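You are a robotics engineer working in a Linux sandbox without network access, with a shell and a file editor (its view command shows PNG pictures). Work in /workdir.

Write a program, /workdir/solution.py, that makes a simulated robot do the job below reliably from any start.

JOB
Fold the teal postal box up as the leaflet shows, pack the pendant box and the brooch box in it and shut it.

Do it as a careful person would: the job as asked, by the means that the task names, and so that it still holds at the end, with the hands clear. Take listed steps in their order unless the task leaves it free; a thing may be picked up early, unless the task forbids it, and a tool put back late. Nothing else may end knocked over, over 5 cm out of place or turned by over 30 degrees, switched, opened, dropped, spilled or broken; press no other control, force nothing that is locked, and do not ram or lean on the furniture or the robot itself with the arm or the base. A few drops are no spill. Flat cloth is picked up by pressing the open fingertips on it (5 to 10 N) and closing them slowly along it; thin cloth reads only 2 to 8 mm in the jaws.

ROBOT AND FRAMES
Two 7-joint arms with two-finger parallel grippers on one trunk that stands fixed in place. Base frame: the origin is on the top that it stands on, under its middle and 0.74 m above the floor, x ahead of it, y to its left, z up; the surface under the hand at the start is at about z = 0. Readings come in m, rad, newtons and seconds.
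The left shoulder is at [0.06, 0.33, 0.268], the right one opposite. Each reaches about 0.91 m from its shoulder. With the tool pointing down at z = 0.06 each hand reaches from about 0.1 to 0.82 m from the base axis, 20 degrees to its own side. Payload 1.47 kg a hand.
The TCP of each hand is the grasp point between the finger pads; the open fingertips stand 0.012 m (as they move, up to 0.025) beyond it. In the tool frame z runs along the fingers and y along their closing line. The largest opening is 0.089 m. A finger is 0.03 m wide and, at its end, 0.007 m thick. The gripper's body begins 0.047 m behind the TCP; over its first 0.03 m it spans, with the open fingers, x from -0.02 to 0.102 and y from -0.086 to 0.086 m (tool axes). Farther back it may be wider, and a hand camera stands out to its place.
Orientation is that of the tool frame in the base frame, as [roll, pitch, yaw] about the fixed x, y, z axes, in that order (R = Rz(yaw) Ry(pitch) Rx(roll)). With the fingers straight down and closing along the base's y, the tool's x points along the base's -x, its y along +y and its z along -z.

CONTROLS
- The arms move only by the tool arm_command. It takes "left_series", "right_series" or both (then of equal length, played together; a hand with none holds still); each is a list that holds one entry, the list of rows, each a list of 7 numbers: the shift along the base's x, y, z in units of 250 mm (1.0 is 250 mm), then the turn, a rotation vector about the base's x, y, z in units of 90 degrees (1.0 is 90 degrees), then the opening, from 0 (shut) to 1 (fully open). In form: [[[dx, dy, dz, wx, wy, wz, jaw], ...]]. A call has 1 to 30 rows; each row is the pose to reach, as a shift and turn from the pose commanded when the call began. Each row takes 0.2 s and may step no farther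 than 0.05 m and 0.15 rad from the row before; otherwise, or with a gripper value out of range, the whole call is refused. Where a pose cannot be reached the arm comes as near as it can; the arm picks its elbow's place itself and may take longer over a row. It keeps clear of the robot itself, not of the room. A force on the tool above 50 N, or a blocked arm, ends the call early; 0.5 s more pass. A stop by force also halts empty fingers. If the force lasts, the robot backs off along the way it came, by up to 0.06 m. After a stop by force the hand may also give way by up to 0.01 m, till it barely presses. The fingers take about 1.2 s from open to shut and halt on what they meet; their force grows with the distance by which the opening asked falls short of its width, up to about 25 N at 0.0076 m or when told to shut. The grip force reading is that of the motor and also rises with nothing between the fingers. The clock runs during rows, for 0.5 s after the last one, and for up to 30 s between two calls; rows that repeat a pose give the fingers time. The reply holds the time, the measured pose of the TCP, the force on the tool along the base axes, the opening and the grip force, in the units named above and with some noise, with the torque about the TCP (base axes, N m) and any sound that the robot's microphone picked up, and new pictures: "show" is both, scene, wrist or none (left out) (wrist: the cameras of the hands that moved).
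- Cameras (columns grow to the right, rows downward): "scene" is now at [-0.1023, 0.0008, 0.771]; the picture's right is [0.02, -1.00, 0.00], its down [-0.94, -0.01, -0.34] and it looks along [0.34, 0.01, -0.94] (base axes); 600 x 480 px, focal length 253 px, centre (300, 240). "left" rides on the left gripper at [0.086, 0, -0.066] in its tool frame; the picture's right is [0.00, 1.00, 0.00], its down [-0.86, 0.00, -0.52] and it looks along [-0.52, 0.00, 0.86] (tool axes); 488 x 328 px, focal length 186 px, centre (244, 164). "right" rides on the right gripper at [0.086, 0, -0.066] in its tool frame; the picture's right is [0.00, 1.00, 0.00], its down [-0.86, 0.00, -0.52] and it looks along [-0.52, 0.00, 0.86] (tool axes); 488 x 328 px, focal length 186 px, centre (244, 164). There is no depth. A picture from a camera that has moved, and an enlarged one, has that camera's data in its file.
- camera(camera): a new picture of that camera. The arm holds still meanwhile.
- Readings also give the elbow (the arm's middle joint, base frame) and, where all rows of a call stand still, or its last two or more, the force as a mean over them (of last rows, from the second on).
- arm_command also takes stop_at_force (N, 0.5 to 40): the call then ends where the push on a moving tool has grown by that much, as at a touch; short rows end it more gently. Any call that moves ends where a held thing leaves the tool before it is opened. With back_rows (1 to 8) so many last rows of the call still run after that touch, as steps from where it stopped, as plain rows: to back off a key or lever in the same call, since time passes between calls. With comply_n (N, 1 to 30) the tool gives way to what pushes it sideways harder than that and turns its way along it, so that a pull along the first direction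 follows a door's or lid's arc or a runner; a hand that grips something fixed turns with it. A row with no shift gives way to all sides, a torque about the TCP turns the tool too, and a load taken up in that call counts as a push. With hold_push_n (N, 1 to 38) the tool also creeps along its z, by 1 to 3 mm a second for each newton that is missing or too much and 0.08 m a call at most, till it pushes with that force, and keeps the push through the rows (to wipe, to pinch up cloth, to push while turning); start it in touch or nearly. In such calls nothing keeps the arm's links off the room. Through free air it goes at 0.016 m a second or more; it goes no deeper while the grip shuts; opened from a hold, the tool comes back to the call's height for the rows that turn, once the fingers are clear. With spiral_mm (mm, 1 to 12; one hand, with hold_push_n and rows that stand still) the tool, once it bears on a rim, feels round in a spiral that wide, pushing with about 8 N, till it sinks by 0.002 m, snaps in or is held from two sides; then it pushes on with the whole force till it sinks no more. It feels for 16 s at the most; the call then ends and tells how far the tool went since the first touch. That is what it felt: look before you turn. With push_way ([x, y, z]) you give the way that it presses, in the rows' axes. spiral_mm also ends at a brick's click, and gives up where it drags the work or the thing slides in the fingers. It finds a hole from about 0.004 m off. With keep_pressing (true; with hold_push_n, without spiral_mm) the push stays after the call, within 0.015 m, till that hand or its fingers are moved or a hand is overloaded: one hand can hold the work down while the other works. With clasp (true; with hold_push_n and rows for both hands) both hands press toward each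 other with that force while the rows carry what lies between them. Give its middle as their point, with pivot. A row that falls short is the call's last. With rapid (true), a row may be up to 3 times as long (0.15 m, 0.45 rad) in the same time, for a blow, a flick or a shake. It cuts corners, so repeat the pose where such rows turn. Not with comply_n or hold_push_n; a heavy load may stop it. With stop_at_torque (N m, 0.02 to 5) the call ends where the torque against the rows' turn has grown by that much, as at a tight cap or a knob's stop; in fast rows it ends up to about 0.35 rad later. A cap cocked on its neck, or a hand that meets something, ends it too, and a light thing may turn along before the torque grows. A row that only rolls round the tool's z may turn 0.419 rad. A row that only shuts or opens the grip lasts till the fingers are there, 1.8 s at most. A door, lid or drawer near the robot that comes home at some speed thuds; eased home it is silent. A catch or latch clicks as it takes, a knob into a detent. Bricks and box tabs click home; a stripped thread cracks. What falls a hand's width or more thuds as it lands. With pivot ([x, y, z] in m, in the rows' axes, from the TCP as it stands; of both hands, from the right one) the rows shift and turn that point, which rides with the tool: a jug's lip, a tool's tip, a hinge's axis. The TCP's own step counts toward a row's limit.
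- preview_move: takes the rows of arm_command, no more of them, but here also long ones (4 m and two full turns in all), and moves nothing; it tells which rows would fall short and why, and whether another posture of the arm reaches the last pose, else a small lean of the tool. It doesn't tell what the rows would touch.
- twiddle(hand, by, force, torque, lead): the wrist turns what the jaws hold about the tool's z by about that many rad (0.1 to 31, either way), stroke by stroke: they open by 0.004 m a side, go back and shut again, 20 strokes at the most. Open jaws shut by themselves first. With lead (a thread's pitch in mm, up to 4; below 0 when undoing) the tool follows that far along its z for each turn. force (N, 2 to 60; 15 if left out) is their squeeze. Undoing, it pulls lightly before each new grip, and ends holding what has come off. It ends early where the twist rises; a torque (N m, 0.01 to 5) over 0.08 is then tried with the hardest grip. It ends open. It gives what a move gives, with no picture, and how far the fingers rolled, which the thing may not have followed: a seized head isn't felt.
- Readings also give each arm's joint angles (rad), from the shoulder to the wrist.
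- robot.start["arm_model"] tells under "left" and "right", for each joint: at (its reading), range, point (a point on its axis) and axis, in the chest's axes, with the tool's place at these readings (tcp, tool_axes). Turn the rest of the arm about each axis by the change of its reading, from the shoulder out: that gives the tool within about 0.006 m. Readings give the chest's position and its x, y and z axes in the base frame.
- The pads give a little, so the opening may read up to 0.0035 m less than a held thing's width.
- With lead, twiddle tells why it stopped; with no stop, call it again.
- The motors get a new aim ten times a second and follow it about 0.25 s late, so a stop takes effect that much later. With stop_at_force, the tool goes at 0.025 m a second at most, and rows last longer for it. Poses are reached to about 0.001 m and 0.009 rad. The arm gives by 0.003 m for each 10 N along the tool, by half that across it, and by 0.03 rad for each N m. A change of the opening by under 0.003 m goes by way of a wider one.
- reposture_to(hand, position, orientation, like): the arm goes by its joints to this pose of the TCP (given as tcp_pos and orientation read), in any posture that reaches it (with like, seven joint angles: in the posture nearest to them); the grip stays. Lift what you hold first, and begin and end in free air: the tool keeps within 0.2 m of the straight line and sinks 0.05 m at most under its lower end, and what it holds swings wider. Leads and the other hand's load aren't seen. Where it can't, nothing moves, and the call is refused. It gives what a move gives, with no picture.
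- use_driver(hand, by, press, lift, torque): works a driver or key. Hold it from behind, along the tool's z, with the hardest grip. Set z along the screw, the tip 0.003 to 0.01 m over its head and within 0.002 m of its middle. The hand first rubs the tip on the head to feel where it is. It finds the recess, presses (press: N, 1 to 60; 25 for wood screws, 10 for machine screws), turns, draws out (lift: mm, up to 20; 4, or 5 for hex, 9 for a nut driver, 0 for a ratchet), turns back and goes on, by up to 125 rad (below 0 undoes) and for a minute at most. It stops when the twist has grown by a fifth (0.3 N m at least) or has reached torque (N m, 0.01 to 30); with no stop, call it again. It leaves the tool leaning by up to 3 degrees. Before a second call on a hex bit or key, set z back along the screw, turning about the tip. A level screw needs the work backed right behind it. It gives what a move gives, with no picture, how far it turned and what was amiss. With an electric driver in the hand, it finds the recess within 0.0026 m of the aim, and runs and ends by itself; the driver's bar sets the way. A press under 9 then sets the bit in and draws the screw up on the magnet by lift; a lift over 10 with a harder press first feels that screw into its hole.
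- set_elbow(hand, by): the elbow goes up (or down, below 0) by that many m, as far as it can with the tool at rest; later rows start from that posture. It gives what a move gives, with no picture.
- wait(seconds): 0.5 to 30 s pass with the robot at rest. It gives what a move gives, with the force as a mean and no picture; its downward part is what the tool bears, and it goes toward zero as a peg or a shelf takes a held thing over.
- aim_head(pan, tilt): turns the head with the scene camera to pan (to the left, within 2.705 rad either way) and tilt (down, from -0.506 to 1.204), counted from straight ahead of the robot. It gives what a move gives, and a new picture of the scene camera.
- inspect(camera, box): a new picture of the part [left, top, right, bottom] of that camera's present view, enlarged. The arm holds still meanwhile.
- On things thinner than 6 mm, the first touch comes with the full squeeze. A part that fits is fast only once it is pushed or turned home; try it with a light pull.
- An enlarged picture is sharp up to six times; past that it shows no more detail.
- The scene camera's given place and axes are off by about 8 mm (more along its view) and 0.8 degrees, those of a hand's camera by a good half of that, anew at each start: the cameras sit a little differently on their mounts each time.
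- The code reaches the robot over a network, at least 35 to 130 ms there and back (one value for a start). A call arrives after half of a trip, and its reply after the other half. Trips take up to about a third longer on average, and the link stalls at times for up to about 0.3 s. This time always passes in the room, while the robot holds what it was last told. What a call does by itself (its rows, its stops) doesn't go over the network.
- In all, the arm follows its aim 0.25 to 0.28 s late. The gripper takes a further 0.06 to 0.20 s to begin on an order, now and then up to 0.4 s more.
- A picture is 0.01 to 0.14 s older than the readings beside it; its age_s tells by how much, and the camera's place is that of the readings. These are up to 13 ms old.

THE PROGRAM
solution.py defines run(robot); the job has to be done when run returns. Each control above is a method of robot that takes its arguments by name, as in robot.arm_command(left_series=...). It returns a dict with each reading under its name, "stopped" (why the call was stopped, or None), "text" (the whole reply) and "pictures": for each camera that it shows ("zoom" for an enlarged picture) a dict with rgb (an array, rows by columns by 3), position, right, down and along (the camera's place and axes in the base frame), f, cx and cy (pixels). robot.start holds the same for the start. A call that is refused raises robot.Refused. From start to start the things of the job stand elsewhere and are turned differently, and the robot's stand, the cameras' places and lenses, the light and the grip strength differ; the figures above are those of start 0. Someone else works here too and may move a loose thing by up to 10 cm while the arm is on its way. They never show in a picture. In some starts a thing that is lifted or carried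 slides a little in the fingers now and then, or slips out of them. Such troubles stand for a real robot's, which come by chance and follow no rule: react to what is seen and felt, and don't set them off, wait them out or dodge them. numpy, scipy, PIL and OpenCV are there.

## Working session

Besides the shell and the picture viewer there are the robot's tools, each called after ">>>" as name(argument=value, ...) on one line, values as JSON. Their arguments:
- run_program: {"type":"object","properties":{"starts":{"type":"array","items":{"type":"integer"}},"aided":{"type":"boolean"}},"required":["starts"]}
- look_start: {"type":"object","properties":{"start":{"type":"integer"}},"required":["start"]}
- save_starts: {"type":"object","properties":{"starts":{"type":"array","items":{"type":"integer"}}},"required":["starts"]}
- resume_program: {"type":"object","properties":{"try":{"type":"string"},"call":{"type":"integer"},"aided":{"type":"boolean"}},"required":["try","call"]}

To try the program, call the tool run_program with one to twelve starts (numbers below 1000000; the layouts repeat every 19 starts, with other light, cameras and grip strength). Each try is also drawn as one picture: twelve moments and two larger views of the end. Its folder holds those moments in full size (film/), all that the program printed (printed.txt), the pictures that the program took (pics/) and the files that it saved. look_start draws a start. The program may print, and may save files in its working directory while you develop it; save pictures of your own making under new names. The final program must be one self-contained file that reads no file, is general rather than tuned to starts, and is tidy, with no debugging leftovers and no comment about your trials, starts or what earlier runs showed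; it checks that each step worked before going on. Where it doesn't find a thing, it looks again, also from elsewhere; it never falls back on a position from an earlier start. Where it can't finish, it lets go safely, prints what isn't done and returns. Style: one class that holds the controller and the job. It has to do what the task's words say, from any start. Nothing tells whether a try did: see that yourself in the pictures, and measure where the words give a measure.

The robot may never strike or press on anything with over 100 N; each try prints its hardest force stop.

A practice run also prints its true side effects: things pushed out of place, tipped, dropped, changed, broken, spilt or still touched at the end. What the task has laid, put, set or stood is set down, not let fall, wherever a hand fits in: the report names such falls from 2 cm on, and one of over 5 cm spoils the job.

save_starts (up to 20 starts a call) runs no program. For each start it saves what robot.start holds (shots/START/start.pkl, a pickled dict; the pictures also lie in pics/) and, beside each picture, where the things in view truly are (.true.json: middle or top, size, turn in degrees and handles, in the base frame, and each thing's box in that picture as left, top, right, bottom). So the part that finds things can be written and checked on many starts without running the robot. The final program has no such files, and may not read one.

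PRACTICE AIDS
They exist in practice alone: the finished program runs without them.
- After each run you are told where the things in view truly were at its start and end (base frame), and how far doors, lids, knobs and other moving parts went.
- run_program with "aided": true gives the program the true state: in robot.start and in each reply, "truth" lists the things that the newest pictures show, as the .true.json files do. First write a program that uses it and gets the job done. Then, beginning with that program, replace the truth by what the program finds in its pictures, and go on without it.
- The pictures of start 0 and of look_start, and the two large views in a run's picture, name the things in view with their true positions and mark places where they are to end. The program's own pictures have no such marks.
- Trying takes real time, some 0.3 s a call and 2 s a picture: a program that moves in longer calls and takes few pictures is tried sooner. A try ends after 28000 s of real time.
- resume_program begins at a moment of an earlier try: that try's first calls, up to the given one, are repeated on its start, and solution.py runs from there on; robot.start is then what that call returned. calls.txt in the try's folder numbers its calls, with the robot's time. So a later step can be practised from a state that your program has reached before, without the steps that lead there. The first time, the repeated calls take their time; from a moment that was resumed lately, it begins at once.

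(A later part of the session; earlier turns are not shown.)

```bash
cd /workdir && cat src/e_vision.py
```

```text
    # Vision

    def eye(self, view, mount=None):
        """A camera's place and axes, corrected for the way it sits on its mount."""
        mount = self.mounts[view.camera] if mount is None else mount
        return view.position + mount[3:] @ view.axes, turn(mount[:3]) @ view.axes

    def project(self, view, points, mount=None):
        position, axes = self.eye(view, mount)
        seen = (points - position) @ axes.T
        return view.centre + view.f * seen[..., :2] / np.maximum(seen[..., 2:], 1e-3)

    def rays(self, view, pixels=None):
        if pixels is None:
            pixels = np.stack(np.indices(view.shape)[::-1], -1)
        flat = (pixels - view.centre) / view.f
        rays = np.concatenate([flat, np.ones_like(flat[..., :1])], -1) @ self.eye(view)[1]
        return rays / np.linalg.norm(rays, axis=-1, keepdims=True)

    def on_table(self, view):
        """Which pixels look toward the table top."""
        position, rays = self.eye(view)[0], self.rays(view)
        ground = position - rays * position[2] / np.minimum(rays[..., 2:], -1e-3)
        return self.beyond_edges(ground).max(-1) < -10

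    @staticmethod
    def sample(image, pixels, outside=0):
        flat = np.clip(pixels, -1e4, 1e4).reshape(-1, 2)
        return ndimage.map_coordinates(image, flat.T[::-1], np.float32, order=1, cval=outside
                                       ).reshape(pixels.shape[:-1])

    def see(self, camera, picture=None):
        """A picture as maps of the colours that matter, and of what the robot hides."""
        picture = picture or self.call('camera', camera=camera)['pictures'][camera]
        view = View(camera, np.array(picture['position']) * 1000,
                    np.array([picture[axis] for axis in ('right', 'down', 'along')]),
                    picture['f'], np.array([picture['cx'], picture['cy']]) - 0.5,
                    picture['rgb'].shape[:2], None, None)
        position, rays = self.eye(view)[0], self.rays(view).astype(np.float32)
        balls = [ball for hand in HANDS for ball in self.balls_now(hand)]
        balls += [(MAST_SLANT * z, 0, 120 + z, 22) for z in range(0, 560, 20)]
        balls += [(x, 0, 105, 33) for x in range(-95, 60, 25)] + [(0, 0, 5, 56)]
        hidden = np.zeros(view.shape, bool)
        for *middle, radius in balls:
            middle = np.float32(middle - position)
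            if middle @ middle > (radius + 15) ** 2:
                hidden |= rays @ middle > np.sqrt(middle @ middle - (radius + 2) ** 2)

        rgb = cv2.GaussianBlur(picture['rgb'].astype(np.float32), (0, 0), 0.7) + 6
        tint = np.log(rgb[..., [0, 2]] / rgb[..., 1:2])
        plain = (np.abs(tint).max(-1) < 0.2) & ~hidden & (rgb.max(-1) < 255)
        top = plain & self.on_table(view)
        if top.sum() > 2000:
            self.greys[camera] = np.median(tint[top], 0), np.median(rgb[top, 1])
        grey, brightness = self.greys[camera]
        red, blue = np.moveaxis(tint - grey, -1, 0)
        dark = (rgb.max(-1) < 0.3 * brightness) & (np.maximum(abs(red), abs(blue)) < 0.2)
        hidden |= ndimage.binary_dilation(ndimage.binary_opening(dark, iterations=2), iterations=3)
        soft_red, soft_blue = (cv2.GaussianBlur(part, (0, 0), 1.2) for part in (red, blue))
        pale = (np.abs(soft_red - 0.02) < 0.07) & (rgb.max(-1) < 258)
        peak = np.percentile(rgb[..., 1], 99.8)  # overexposed, cream comes out as plain white
        white = max(min(0.89 * peak, 210), brightness + 12)
        glare = np.clip((rgb[..., 1] - white) / (0.1 * peak), 0, 1)
        cream = np.clip((-blue - 0.04) / 0.13, 0, 1) * (np.abs(red - 0.03) < 0.16)
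        colours = {
            BOX: np.clip((blue - red - 2 * np.abs(blue)) / 0.5 - 0.05, 0, 1),
            'pendant box': np.maximum(cream, glare),
            'brooch box': np.clip(np.minimum(red / 0.28, blue / 0.36), 0, 1),
            'drawing': np.clip(np.minimum(blue - red, -red) / 0.12 - 0.3, 0, 1),
            'shade': np.log(rgb.sum(-1)),
            'grey': pale & (np.abs(soft_blue) < 0.035),
            'beige': pale & (np.abs(soft_blue + 0.1) < 0.055),
            'green': (soft_red < -0.12) & (soft_blue < -0.15),
            'wood': (soft_red > 0.12) & (soft_blue < -0.2)}
        return view._replace(colours={k: v.astype(np.float32) for k, v in colours.items()},
                             hidden=hidden)

    def covered(self, view, points, grow):
        """The pixels of the convex shape spanned by some points."""
        mask = np.zeros(view.shape, np.uint8)
        pixels = self.project(view, points)
        pixels = pixels[np.abs(pixels).max(1) < 1e4]
        if len(pixels) > 2:
            cv2.fillConvexPoly(mask, cv2.convexHull(pixels.round().astype(np.int32)), 1)
        return cv2.dilate(mask, np.ones((2 * grow + 1,) * 2)) > 0

    @staticmethod
    def on_leaflet(spots=((-210, 0), (210, 0), (-210, 297), (210, 297))):
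        """Spots on the leaflet's sheet, else its corners, in the frame of its stand."""
        *_, height, run = LEAFLET
        return np.array(spots) @ [(1, 0, 0), np.array([0, run, height]) / np.hypot(run, height)]

    def masked(self, view, thing):
        """The view with the other known things hidden too."""
        hidden = view.hidden.copy()
        if self.leaflet is not None:
            hidden |= self.covered(view, place(self.on_leaflet(), self.leaflet), 2)
        for item in ITEMS:
            if item != thing and self.poses[item] is not None:
                hidden |= self.covered(view, self.surface(item, self.poses[item]), 2)
        if thing != BOX and self.pose is not None:
            for name, (axes, origin) in self.frames(BOX, self.pose).items():
                points = SOLIDS[name].edges[:, :3] @ axes.T + origin
                if points[:, 2].max() > 15:
                    hidden |= self.covered(view, points, 1)
        return view._replace(hidden=hidden)

    def search(self, evidence, points, middle, spans, steps, signs=1, keep=1):
        """The pose that puts points on the best evidence in the views, and how good that is."""
        best, steps = np.array([middle], float), np.array(steps, float)
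        signs = signs * np.ones(len(points))
        for _ in range(3):
            grid = itertools.product(*(step * np.arange(-(span // step), span // step + 1)
                                       for span, step in zip(spans, steps)))
            poses = (best[:, None] + list(grid)).reshape(-1, 3)
            few = slice(0, None, max(1, len(points) * len(poses) // 4_000_000))
            scores, areas = np.zeros((2, len(poses)))
            for view, image in evidence:
                distance = np.linalg.norm(view.position - best[0] * [1, 1, 0])
                image = cv2.GaussianBlur(np.float32(image), (0, 0),
                                         0.5 + 0.4 * steps[0] * view.f / distance)
                for some in batches(len(poses)):
                    pixels = self.project(view, place(points[few], poses[some]))
                    spread = np.clip(pixels, 0, view.shape[::-1])
                    spread -= spread.mean(1, keepdims=True)
                    area = np.sqrt(np.abs(np.linalg.det(np.swapaxes(spread, 1, 2) @ spread)))
                    scores[some] += area * (self.sample(image, pixels) * signs[few]).mean(1)
                    areas[some] += area
            scores /= areas + 1e-9
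            best, spans, steps = poses[np.argsort(-scores)[:keep]], 1.4 * steps, steps / 3
        return best[0], scores.max()

    def find_table(self, views):
        """The table top, and how high whatever stands beyond each of its edges."""
        cell, half = 8, 150
        ground = np.dstack([*(np.indices((2 * half + 1,) * 2)[::-1] - half) * cell,
                            np.zeros((2 * half + 1,) * 2)])
        seen, lines = dict.fromkeys(('grey', 'beige', 'green', 'wood', BOX), 0), []
        for view in views:
            pixels = self.project(view, ground)
            shown = self.sample(view.hidden, pixels, 1) < 0.01
            seen = {colour: np.maximum(known, self.sample(view.colours[colour], pixels) * shown)
                    for colour, known in seen.items()}
            shade = cv2.GaussianBlur(self.sample(view.colours['shade'], pixels), (0, 0), 0.8)
            slope = np.stack(np.gradient(shade), -1) @ [1j, 1]
            # Squared, the slope tells which way an edge runs, whichever side is the brighter.
            lines.append(slope ** 2 / (abs(slope) ** 2 + 0.02 ** 2)
                         * ndimage.binary_erosion(shown, iterations=3))
        lines = np.take_along_axis(np.array(lines), np.abs(lines).argmax(0)[None], 0)[0]
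        evidence = (0.4 * seen['grey'] - 0.2 * seen['beige'] + 2 * seen[BOX]
                    - 2 * (seen['green'] + seen['wood']))
        top = np.ones((TABLE[1] // cell + 1, TABLE[0] // cell + 1))
        rim = np.zeros_like(top)
        rim[:, [0, -1]], rim[[0, -1]] = 1, -1
        fits = []
        for yaw in range(0, 180):
            twist = cv2.getRotationMatrix2D((half, half), yaw, 1)
            edges = (lines * np.exp(-2j * np.radians(yaw))).real
            sums = sum(cv2.filter2D(cv2.warpAffine(np.float32(image), twist, image.shape), -1,
                                    kernel / np.abs(kernel).sum(), borderType=cv2.BORDER_CONSTANT)
                       for image, kernel in ((evidence, top), (edges, rim)))
            _, score, _, spot = cv2.minMaxLoc(sums)
            fits.append((score, *(spin(yaw)[:2, :2] @ (np.array(spot) - half) * cell), yaw))
        self.table = np.array(max(fits)[1:])
        beyond = self.beyond_edges(ground)
        for edge in range(4):
            strip = (np.abs(beyond[..., edge] - 90) < 60) & (np.sort(beyond)[..., -2] < 0)
            grey, beige, bench, drop, _ = (shares[strip].sum() for shares in seen.values())
            self.edge_heights[edge] = (3000 if grey + beige >= bench + drop else
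                                       250 if bench > 0.15 * drop else -1000)

    def find_leaflet(self, views):
        """Seek the leaflet's stand by the teal drawings on its sheet; gives how plain it was."""
        evidence = []
        for view in views:
            shown = ~view.hidden
            if self.pose is not None:
                shown &= ~self.covered(view, self.surface(BOX, self.pose), 1)
            evidence.append((view, (2 * view.colours['drawing'] - 1) * shown))
        spots = [(across, up) + share * ray(angle) * (half, 45) for share in (0.4, 1)
                 for across, up, half in DRAWINGS for angle in range(0, 360, 33)]
        pose, score = self.search(evidence, self.on_leaflet(spots), self.table, (560, 560, 180),
                                  (25, 25, 8), np.repeat([1, -0.85], len(spots) // 2), 25)
        if score > 0.2:
            self.leaflet = pose
        return score

    def guesses(self, thing, views):
        """Rough poses, anywhere on the table, at which a thing covers its colour in views."""
        evidence, blobs = [], []
        points = self.surface(thing)
        for view in views:
            colour = view.colours[thing] * (self.on_table(view) | (thing == BOX))
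            evidence.append((view, (2 * colour - 1) * ~view.hidden))
            solidly = ndimage.binary_opening(colour * ~view.hidden > 0.6, iterations=2)
            _, _, stats, middles = cv2.connectedComponentsWithStats(np.uint8(solidly))
            position = self.eye(view)[0]
            for area, line in zip(stats[1:, 4], self.rays(view, middles[1:])):
                reach = (points[:, 2].mean() - position[2]) / line[2]
                share = area * (reach / view.f) ** 2 / np.ptp(points[:, :2], axis=0).prod()
                blobs.append((abs(np.log(share)), position + reach * line))
        size = np.abs(points[:, :2]).max()
        fits = [self.search(evidence, points, (*middle[:2], yaw), (0.5 * size, 0.5 * size, 45),
                            (size / 14 + 2, size / 14 + 2, 9))
                for _, middle in sorted(blobs, key=lambda blob: blob[0])[:3]
                for yaw in range(0, 360, 90)]
        return [pose for pose, score in fits if score > 0.2]

    def outline(self, view, frames):
        """Samples of a thing's edges at which its colour should begin or end in a view."""
        names = np.concatenate([[name] * len(SOLIDS[name].edges) for name in frames])
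        edges = np.concatenate([SOLIDS[name].edges for name in frames])
        pixels, onward = (self.project(view, self.carried(frames, names, points))
                          for points in (edges[:, :3], edges[:, :3] + edges[:, 3:]))
        along = onward - pixels
        across = along[:, ::-1] * [1, -1] / (np.linalg.norm(along, axis=1, keepdims=True) + 1e-9)
        keep = np.flatnonzero(self.sample(view.hidden, pixels, 1) < 0.01)

        def face(shift):
            return self.shows_face(frames, self.eye(view)[0],
                                   self.rays(view, pixels[keep] + shift * across[keep]))

        ahead, behind = face(0.6), face(-0.6)
        across[keep[behind]] *= -1
        keep = keep[ahead != behind]
        keep = keep[face(2.2)]  # slivers of a face are lost in the blur
        return names[keep], edges[keep, :3], pixels[keep], across[keep]

    @staticmethod
    def carried(frames, names, points):
        moved = np.empty_like(points)
        for name, (axes, origin) in frames.items():
            mine = names == name
            moved[mine] = points[mine] @ axes.T + origin
        return moved

    def match(self, view, thing, pixels, inward, reach):
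        """How far inward the colour really begins at each sample, and how sharply."""
        shifts = np.arange(-reach - 2, reach + 2.1, 0.5)
        line = pixels[:, None] + shifts[:, None] * inward[:, None]
        profile = self.sample(view.colours[thing], line, np.nan)
        profile[self.sample(view.hidden, line) > 0] = np.nan
        rise, shifts = np.nan_to_num(profile[:, 4:] - profile[:, :-4]), shifts[2:-2]
        peak = (rise * np.exp(-0.5 * (shifts / reach) ** 2))[:, 2:-2].argmax(1) + 2
        weights = np.maximum(rise, 1e-6) ** 2 * (np.abs(shifts - shifts[peak, None]) < 1.6)
        return weights @ shifts / weights.sum(1), rise[np.arange(len(peak)), peak]

    def refine(self, thing, views, pose, shape=None, free=(), cameras=(), reaches=(14, 7, 3, 2),
               least=25):
        """Fit a thing's pose, its free creases and some cameras' mounts to the edges in views.

        The fit's quality is the share of the edges' samples that were met, of some at least.
        """
        shape = shape or self.folds
        start = np.r_[pose, [shape[name] for name in free], np.zeros(6 * len(cameras))]
        doubt = np.r_[15, 15, 8, [8] * len(free), np.tile([0.5] * 3 + [5] * 3, len(cameras))]
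        values = start.copy()
        count = 3 + len(free)

        def frames(values):
            return self.frames(thing, values[:3], {**shape, **dict(zip(free, values[3:count]))})

        def misses(values, samples):
            mounts, now = dict(zip(cameras, values[count:].reshape(-1, 6))), frames(values)
            return np.concatenate([
                ((self.project(view, self.carried(now, names, points), mounts.get(view.camera))
                  - targets) * inward).sum(1) for view, names, points, targets, inward in samples])

        for reach in reaches:
            samples, expected = [], 0
            self.mounts.update(zip(cameras, values[count:].reshape(-1, 6)))
            for view in views:
                names, points, pixels, inward = self.outline(view, frames(values))
                shift, rise = self.match(view, thing, pixels, inward, reach)
                met, expected = rise > 0.15, expected + len(names)
                samples.append((view, names[met], points[met],
                                (pixels + shift[:, None] * inward)[met], inward[met]))
            miss = misses(values, samples)
            rates = np.stack([(misses(values + step, samples) - miss) / step.sum()
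                              for step in np.diag(doubt / 100)], 1)
            step = np.zeros(len(values))
            for _ in range(8):
                weights = 0.25 / (1 + ((miss + rates @ step) * 4 / reach) ** 2)
                step = -np.linalg.solve((rates.T * weights) @ rates + np.diag(doubt ** -2.0),
                                        (rates.T * weights) @ miss + (values - start) / doubt ** 2)
            values = values + step
        self.mounts.update(zip(cameras, values[count:].reshape(-1, 6)))
        met = (np.abs(miss + rates @ step) < 0.6 * reaches[-1]).sum()
        return Fit(met / max(expected, least), values[:3],
                   {**shape, **dict(zip(free, values[3:count]))})

    def support(self, views, pose, shape):
        """How well the views bear out the edges and the area of the box in a pose and shape."""
        frames, total = self.frames(BOX, pose, shape), 0
        for view in views:
            _, _, pixels, inward = self.outline(view, frames)
            total += (np.minimum(self.match(view, BOX, pixels, inward, 1.5)[1], 0.4) - 0.35).sum()
            area = np.any([self.covered(view, SOLIDS[name].edges[:, :3] @ axes.T + origin, 0)
                           for name, (axes, origin) in frames.items()], 0)
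            total += (view.colours[BOX][area & ~view.hidden] - 0.5).sum() / 100
        return total

    def fits(self, thing, views, pose, shapes):
        """A thing fitted from a pose: the box in its likeliest shape, on its floor and reared."""
        if thing != BOX:
            close = min(np.linalg.norm(view.position - pose * [1, 1, 0]) for view in views) < 300
            return [self.refine(thing, views, pose, reaches=(14, 7, 4, 4 if close else 2),
                                least=25 if pose is self.poses[thing] else 65)]
        fits, fast = [], LOCKED if self.is_locked(self.folds) else {}
        free = [name for name in list(PANELS)[1:]
                if name not in fast and max(shape[name] for shape in shapes) > 3]
        for reared in (0, 1) if shapes[-1]['back wall'] > 15 else (0,):
            some = [{**shape, **fast, 'reared': reared} for shape in shapes]
            near = self.refine(BOX, views, pose, some[-1]).pose
            likely = sorted(some, key=partial(self.support, views, near))[-4:]
            fits.append(max((self.refine(BOX, views, near, shape, free, least=100)
                             for shape in likely), key=lambda fit: self.support(views, *fit[1:])))
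        return fits

    def find(self, thing, views, shapes=()):
        """Seek a thing where it was, else anywhere, and note what is found; whether it was."""
        views, changed = [self.masked(view, thing) for view in views], bool(shapes)
        shapes = shapes or [self.folds]
        fits = [Fit(0, None, None)]
        if self.poses[thing] is not None:
            fits += self.fits(thing, views, self.poses[thing], shapes)
        if max(fit.quality for fit in fits) < 0.6:
            fits += [fit for pose in self.guesses(thing, views)
                     for fit in self.fits(thing, views, pose, shapes)]
        best = max(fits, key=QUALITY)
        if best.quality > 0.5:
            self.note(thing, best.pose)
            self.folds = best.shape if changed else {**self.folds, 'reared': best.shape['reared']}
        return best.quality > 0.5

    def check_on(self, item, view):
        """Seek a small box afresh if its place is in plain sight."""
        pixels = None if self.poses[item] is None else self.project(
            view, self.surface(item, self.poses[item]))
        if pixels is None or self.sample(self.masked(view, item).hidden, pixels, 1).mean() < 0.2:
            self.find(item, [view])
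```

```bash
cd /workdir && cat src/f_motion.py src/g_plan.py
```

```text
    # Motion

    def call(self, control, **arguments):
        try:
            reply = getattr(self.robot, control)(**arguments)
        except self.robot.Refused as refusal:
            raise Setback(f'{control} was refused: {refusal}') from refusal
        if 'left_tcp_pos' in reply:
            self.reading = reply
        self.clicks += ' '.join(re.findall('heard: .*', reply['text'])).count('click')
        for hand, reason in re.findall(r'(left|right) hand (out of reach.*)', reply['text']):
            self.barred[hand].append(self.joints(hand)[0])
            reply['stopped'] = reason
        return reply

    def move(self, hand, path, step=40, swing=7, rest=0, holding=False, **options):
        """Take a hand through way points in the base frame, by steps of a fifth of a second."""
        rows = spaced([self.aim[hand], *path], step, swing)[1:]
        rows += rows[-1:] * rest
        restarts = 0
        while rows:
            start = self.aim[hand]
            tcp = start.tip - start.axes[:, 2] * finger_reach(start.opening)
            opening, series = start.opening, []
            for row in rows[:30]:
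                # The gripper makes small changes by way of a wide opening, so they are left out.
                left = abs(rows[-1].opening - row.opening)
                if abs(row.opening - opening) >= 3.6 and not 0.01 < left < 3.6:
                    opening = row.opening
                shift = row.tip - row.axes[:, 2] * finger_reach(opening) - tcp
                series.append([*shift / 250, *turn_between(start.axes, row.axes) / 90,
                               np.clip(opening / OPEN, 0, 1)])
            reply = self.call('arm_command', **{f'{hand}_series': [np.array(series).tolist()]},
                              **options)
            if not reply['stopped']:
                self.aim[hand] = rows[len(series) - 1]._replace(opening=opening)
                rows = rows[len(series):]
                continue
            done = max(int((re.findall(r'row (\d+)', reply['stopped']) or [1])[0]) - 1, 0)
            helper, press = OTHER[hand], self.aim[OTHER[hand]]
            self.call('wait', seconds=0.6)
            self.aim = {each: self.measured(each) for each in HANDS}
            restarts += 1
            if holding or restarts > 3 or 'held thing' not in reply['stopped']:
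                raise Setback(f'the {hand} hand was stopped: {reply["stopped"]}')
            # A stop relaxes both arms, so a hand that held the box down has to press anew.
            if press.tip[2] < self.aim[helper].tip[2] - 2 and self.force(helper)[2] < 10:
                self.move(helper, [press], 5)
            rows = spaced([self.aim[hand], rows[done]], 10, swing)[1:] + rows[done + 1:]

    def go(self, hand, path, *pace, **options):
        """Take a hand through way points in the box frame."""
        self.move(hand, [placed(point, self.pose) for point in path], *pace, **options)

    def set_jaws(self, hand, opening, rest=1):
        self.move(hand, [self.aim[hand]._replace(opening=opening)], rest=rest)

    def rise(self, hand, height):
        """Loosen the fingers and lift the hand straight up, as far as it will go."""
        opening = max(self.aim[hand].opening + 6, self.measured(hand).opening + 4)
        loose = self.aim[hand]._replace(opening=np.clip(opening, 25, OPEN))
        path = [lifted(loose, 1), raised(loose, max(height, loose.tip[2]))]
        with suppress(Setback):
            self.move(hand, path, 25, rest=1)

    def free_postures(self, hand):
        """Postures in the air, to pass through or to wait in; the first ones are for resting."""
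        grid = np.array(list(itertools.product((0, -120, 120), (270, 360, 460), (330, 430, 220),
                                               (-10, 15, -35, 40, -60, 70, -85, 100))))
        camera, far, height, bearing = grid.T
        bearing = -SIDE[hand] * bearing
        tips = np.c_[self.arms[hand]['points'][0, :2] + far[:, None] * ray(bearing), height]
        joints, found = self.posture(hand, Way(tips, spin(bearing + camera) @ tool(0), OPEN))
        return joints[found & (self.joint_room(hand, joints) > 0.15)]

    def airspace(self, hand, joints, other):
        """The clearance of postures on the way, with the other arm's balls where they are."""
        balls = self.balls(hand, joints, self.aim[hand].opening)
        gaps = [self.clearance(hand, balls), gap(balls[:, 4:], other[4:]) - SHYNESS,
                (balls[:, 17:, 2] - balls[:, 17:, 3]).min(1) - 25]
        if self.pose is not None:
            gaps.append(self.box_gap(balls))
        return np.min(gaps, 0)

    def route(self, hand, ends, other):
        """Postures that lead from one to another, each straight from the last; None if none do."""
        _, _, tcp, axes = self.links(hand, ends)
        above = [self.follow(hand, ends, Way(tcp + height * UP, axes, OPEN), 8)[0]
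                 for height in (70, 150, 240)]
        stops = np.concatenate([ends, *above, self.stops[hand]])
        room = self.airspace(hand, stops, other)
        if room[1] < 0:
            return None
        limits = np.minimum(room - 3, 20)
        usable = np.flatnonzero((room > 22) & (self.joint_room(hand, stops) > 0.1)
                                | (np.arange(len(stops)) < 8))
        lengths = np.linalg.norm((stops[:, None] - stops) * [3, 3, 2, 2, 1, 1, 0.6], axis=-1)

        def clear(first, second):
            first, second = np.broadcast_arrays(first, second)
            count = int(lengths[first, second].max() * 4) + 3
            joints = np.linspace(stops[first], stops[second], count, axis=1).reshape(-1, 7)
            room = np.concatenate([self.airspace(hand, joints[some], other)
                                   for some in batches(len(joints))]).reshape(len(first), -1)
            floor = np.minimum(np.minimum(limits[first], limits[second]), 20)
            return (room > np.maximum(floor, limits[:2].min())[:, None]).all(1)

        for pool in (usable[:2], usable[:8], usable):
            pairs = np.array(list(itertools.product(pool[clear(0, pool)], pool[clear(pool, 1)])))
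            first, second = pairs.T
            pairs = pairs[np.argsort(lengths[0, first] + lengths[first, second]
                                     + lengths[second, 1], kind='stable')][:400]
            for some in np.array_split(pairs, len(pairs) // 25 + 1):
                good = some[clear(*some.T)]
                if len(good):
                    return stops[[i for i in dict.fromkeys(good[0]) if i > 1] + [1]]
        return None

    def swing_through(self, hand, postures):
        """Go by the joints, in hops short enough to keep to the planned way."""
        for goal in postures:
            start = self.joints(hand)[0]
            count = int(np.abs((goal - start) * [1, 1, 1, 1, 0.7, 0.7, 0.5]).max() / 0.8) + 1
            for joints in np.linspace(start, goal, count + 1)[1:]:
                _, _, tcp, axes = self.links(hand, np.linspace(self.joints(hand)[0], joints, 6))
                opening = self.aim[hand].opening
                path = [Way(*point, opening)
                        for point in zip(tcp + axes[..., 2] * finger_reach(opening), axes)]
                try:
                    stopped = self.call(
                        'reposture_to', hand=hand, position=(tcp[-1] / 1000).tolist(),
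                        orientation=Rotation.from_matrix(axes[-1]).as_euler('xyz').tolist(),
                        like=joints.tolist())['stopped']
                except Setback:
                    self.move(hand, path[1:], 20, 4)
                    stopped = np.abs(self.joints(hand) - joints).max() > 0.25 and 'off its way'
                self.aim[hand] = path[-1]
                if stopped:
                    self.aim = {each: self.measured(each) for each in HANDS}
                    raise Setback(f'the {hand} arm was stopped: {stopped}')

    def travel(self, *legs):
        """Go to a series of (hand, posture), if the whole series is clear; whether it is."""
        now, routes = {hand: self.joints(hand) for hand in HANDS}, []
        for hand, goal in legs:
            other = self.balls(OTHER[hand], now[OTHER[hand]], self.aim[OTHER[hand]].opening)[0]
            routes.append(self.route(hand, np.r_[now[hand], [goal]], other))
            if routes[-1] is None:
                return False
            now[hand] = goal[None]
        for (hand, _), postures in zip(legs, routes):
            self.swing_through(hand, postures)
        return True

    def waiting_postures(self, hand, busy, wide):
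        """A few postures, the nearest first, in which an arm keeps wide of the other's balls."""
        stops = np.r_[self.joints(hand), self.stops[hand]]
        busy = busy[..., 4:, :].reshape(-1, 4)
        room = np.minimum(self.airspace(hand, stops, busy[:5]) + wide - 40,
                          gap(self.balls(hand, stops, OPEN)[:, 4:], busy))
        order = np.argsort(np.abs(stops - stops[0]).sum(1) + np.maximum(wide - room, 0))
        return stops[order[room[order] > 10][:30:6]]

    def rest(self, skip=0):
        """Draw the arms back, out of each other's way and of the scene camera's."""
        for hand in HANDS * 2:
            clear = self.airspace(hand, self.stops[hand], self.balls_now(OTHER[hand])) > 35
            for goal in self.stops[hand][clear][skip:][:2]:
                if np.abs(goal - self.joints(hand)).max() < 0.1 or self.travel((hand, goal)):
                    break

    def approach(self, goals, busy):
        """Bring the hands to postures, if they can; one without keeps clear of the busy balls."""
        def series():
            choices = [goals]
            for hand in set(HANDS) - set(goals):
                choices = [{**goals, hand: posture}
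                           for posture in self.waiting_postures(hand, busy, 40)]
            for choice, order in itertools.product(choices, (HANDS, HANDS[::-1])):
                yield [(hand, choice[hand]) for hand in order]
            for choice, first in itertools.product(choices[:1], goals):
                second = OTHER[first]
                ends = self.balls(first, np.r_[self.joints(first), [goals[first]]], OPEN)
                for aside in self.waiting_postures(second, ends, 120):
                    yield (second, aside), (first, choice[first]), (second, choice[second])

        if any(self.travel(*legs) for legs in series()):
            return True
        self.rest()
        return any(self.travel(*legs) for legs in series())

    # Planning

    def track(self, hand, points, style, ignore=()):
        """Follow way points, for many cases at once: first postures, balls and clearances."""
        first, reached = self.posture(hand, points[0], style)
        alive, joints = np.flatnonzero(reached), first[reached]
        balls = np.zeros((len(first), len(points), 37, 4), np.float32)
        room = np.full((len(first), len(points)), -np.inf)
        for i, point in enumerate(points):
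            if not len(alive):
                break
            joints, found = self.follow(hand, joints, Way(point.tip[alive], point.axes[alive],
                                                          point.opening))
            balls[alive, i] = self.balls(hand, joints, point.opening)
            room[alive, i] = np.minimum(self.clearance(hand, balls[alive, i], ignore),
                                        200 * (self.joint_room(hand, joints) - 0.06) * found)
            joints, alive = (part[room[alive, i] > 0] for part in (joints, alive))
        return first, balls, room

    def rate(self, task, poses, enough, hands=HANDS):
        """For each pose of the box, the clearance of the best way to do a task, and its plan."""
        sweep = np.stack([self.rim(BOX, shape) for shape in task.shapes])
        sweep = sweep[:, np.ptp(sweep, axis=0).max(1) > 1].reshape(-1, 3)
        limit = np.full(len(poses), enough)
        if len(sweep):
            limit = np.minimum(limit, self.box_room(thinned(sweep, 20), poses))
        packed, pace = self.contents(), (130, 30) if len(poses) > 1 else (40, 10)
        best, plans, tracks = np.zeros(len(poses)), [None] * len(poses), {}

        def tracked(hand, path, style):
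            key = hand, id(path), style
            if key not in tracks:
                points = [placed(point, poses) for point in spaced(path, *pace)]
                first, balls, room = self.track(hand, points, style, packed)
                low = [self.beyond_edges(point.tip).max(-1) for point in points
                       if point.tip[0, 2] < 4]
                tracks[key] = first, balls, np.min([room.min(1), *np.negative(low)], 0)
            return tracks[key]

        styles = [(work, hold) for work in STYLES for hold in STYLES if STYLES[0] in (work, hold)]
        for (style, hold_style), option, hand in itertools.product(styles, task.options, hands):
            if (best + 3 > limit).all() or not option.hold and hold_style != STYLES[0]:
                continue
            first, balls, room = tracked(hand, option.path, style)
            room, postures = np.minimum(room, limit), {hand: first}
            if option.hold and (room > best + 3).any():
                helper = OTHER[hand]
                postures[helper], held, held_room = tracked(helper, option.hold, hold_style)
                room = np.minimum(room, held_room)
                mine = np.flatnonzero(room > best + 3)
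                one, two = balls[mine][:, :, None], held[mine][:, None]
                apart = np.minimum(gap(one[..., 4:17, :], two[..., 4:, :]),
                                   gap(one[..., 17:, :], two[..., 4:17, :]))
                apart[:, 0, 0] -= SHYNESS
                room[mine] = np.minimum(room[mine], apart.min((1, 2)))
            for i in np.flatnonzero(room > best + 3):
                best[i] = room[i]
                plans[i] = Plan(option, hand, {k: v[i] for k, v in postures.items()}, balls[i])
        return best, plans

    def carry_grips(self):
        """Ways to take hold of the box: by a side that stands, or else by pressing on it."""
        walls = [s for name, s in SIDE.items() if self.folds[f'{name} side'] > 60]
        axes, origin = self.frames(BOX, (0, 0, 0))['floor']
        if walls:
            return [way(origin + axes @ (87 * s, 0, 22), tool(camera), 36)
                    for s in walls for camera in (90, 270)]
        return [way((0, v, CARD), tool(camera), 70) for v in (-100, 30, 160)
                for camera in (0, 90, 180, 270)]

    def carry_map(self):
        """Poses that the box may take, with a graph of the carries and new grips between them."""
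        counts, steps = np.array([41, 41, 36]), np.array([25, 25, 10])
        cells = np.stack(np.indices(counts), -1).reshape(-1, 3)
        poses = self.pose + (cells - counts // 2) * steps
        points = thinned(self.rim(BOX), 20)
        floor = min(12, self.box_room(points, self.pose) - 2)
        keep = np.arange(len(poses))
        for few in (points[-1:], points[::12], points):
            room = np.concatenate([self.box_room(few, poses[keep[some]])
                                   for some in batches(len(keep))])
            keep, room = keep[room > floor], room[room > floor]
        poses, count = poses[keep], len(keep)
        torus = cKDTree(cells[keep], boxsize=[99, 99, counts[2]])
        first, second = torus.query_pairs(1.8, output_type='ndarray').T
        crowding = 1 + np.maximum(25 - room, 0) / 4
        lengths = (pose_distance(poses[first], poses[second])
                   * (crowding[first] + crowding[second]) / 2)
        grips = list(itertools.product(HANDS, self.carry_grips()))
        packed = self.contents()
        changes, edges = pose_change(poses[first], poses[second]), []
        for layer, (hand, grip) in enumerate(grips, 1):
            path = [placed(point, poses) for point in (raised(grip, self.hover()), grip)]
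            joints, _, room = self.track(hand, path, STYLES[0], packed)
            good = room.min(1) > 10
            linked = good[first] & good[second] & (abs(joints[first] - joints[second]).max(1) < 1)
            if grip.tip[2] <= CARD:
                # Pressed card turns as a pull at that point turns it, however the hand turns.
                lever = 45 - grip.tip[1]
                pull = ((changes[:, :2] * ray(poses[first, 2])).sum(1)
                        - grip.tip[1] * np.radians(changes[:, 2]))
                veer = np.degrees(lever * pull / (115 ** 2 + lever ** 2))
                linked &= abs(veer - changes[:, 2]) < 4
            edges.append((first[linked] + layer * count, second[linked] + layer * count,
                          lengths[linked]))
            good = np.flatnonzero(good)
            edges.append((good, good + layer * count, np.full(len(good), 120)))
        first, second, lengths = map(np.concatenate, zip(*edges))
        size = count * (len(grips) + 1)
        return poses, grips, sparse.csr_matrix((lengths, (first, second)), (size, size))

    def best_place(self, stages, poses, costs):
        """Which pose serves the most of the tasks to come, and the cheapest of those."""
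        pool = np.flatnonzero(np.isfinite(costs) & np.all(
            [pose_distance(poses, pose) > 30 for pose in self.bad_places], 0))
        pool = pool[np.argsort(costs[pool])]
        pool = pool[np.unique((np.linspace(0, 1, 500) ** 2 * (len(pool) - 1)).astype(int))]
        shape, chosen, flat = dict(self.folds), None, len(self.carry_grips()) > 4
        for stage in stages:
            tasks = [task for task in (build(shape) for build in stage) if not task.done]
            if not tasks:
                continue
            rooms = np.array([self.rate(task, poses[pool], 18)[0] for task in tasks])
            least = 15 if chosen is not None else np.clip(rooms.max(), 8, 12 if flat else 15)
            served = (rooms >= least).sum(0)
            if not served.any():
                break
            pool = pool[served >= (1 if flat else served.max())]
            chosen = pool[0]
            if flat or served.max() < len(tasks):
                break
            for task in tasks:
                shape = {name: angle if task.shapes[-1][name] == task.shapes[0][name]
                         else task.shapes[-1][name] for name, angle in shape.items()}
        return chosen
```

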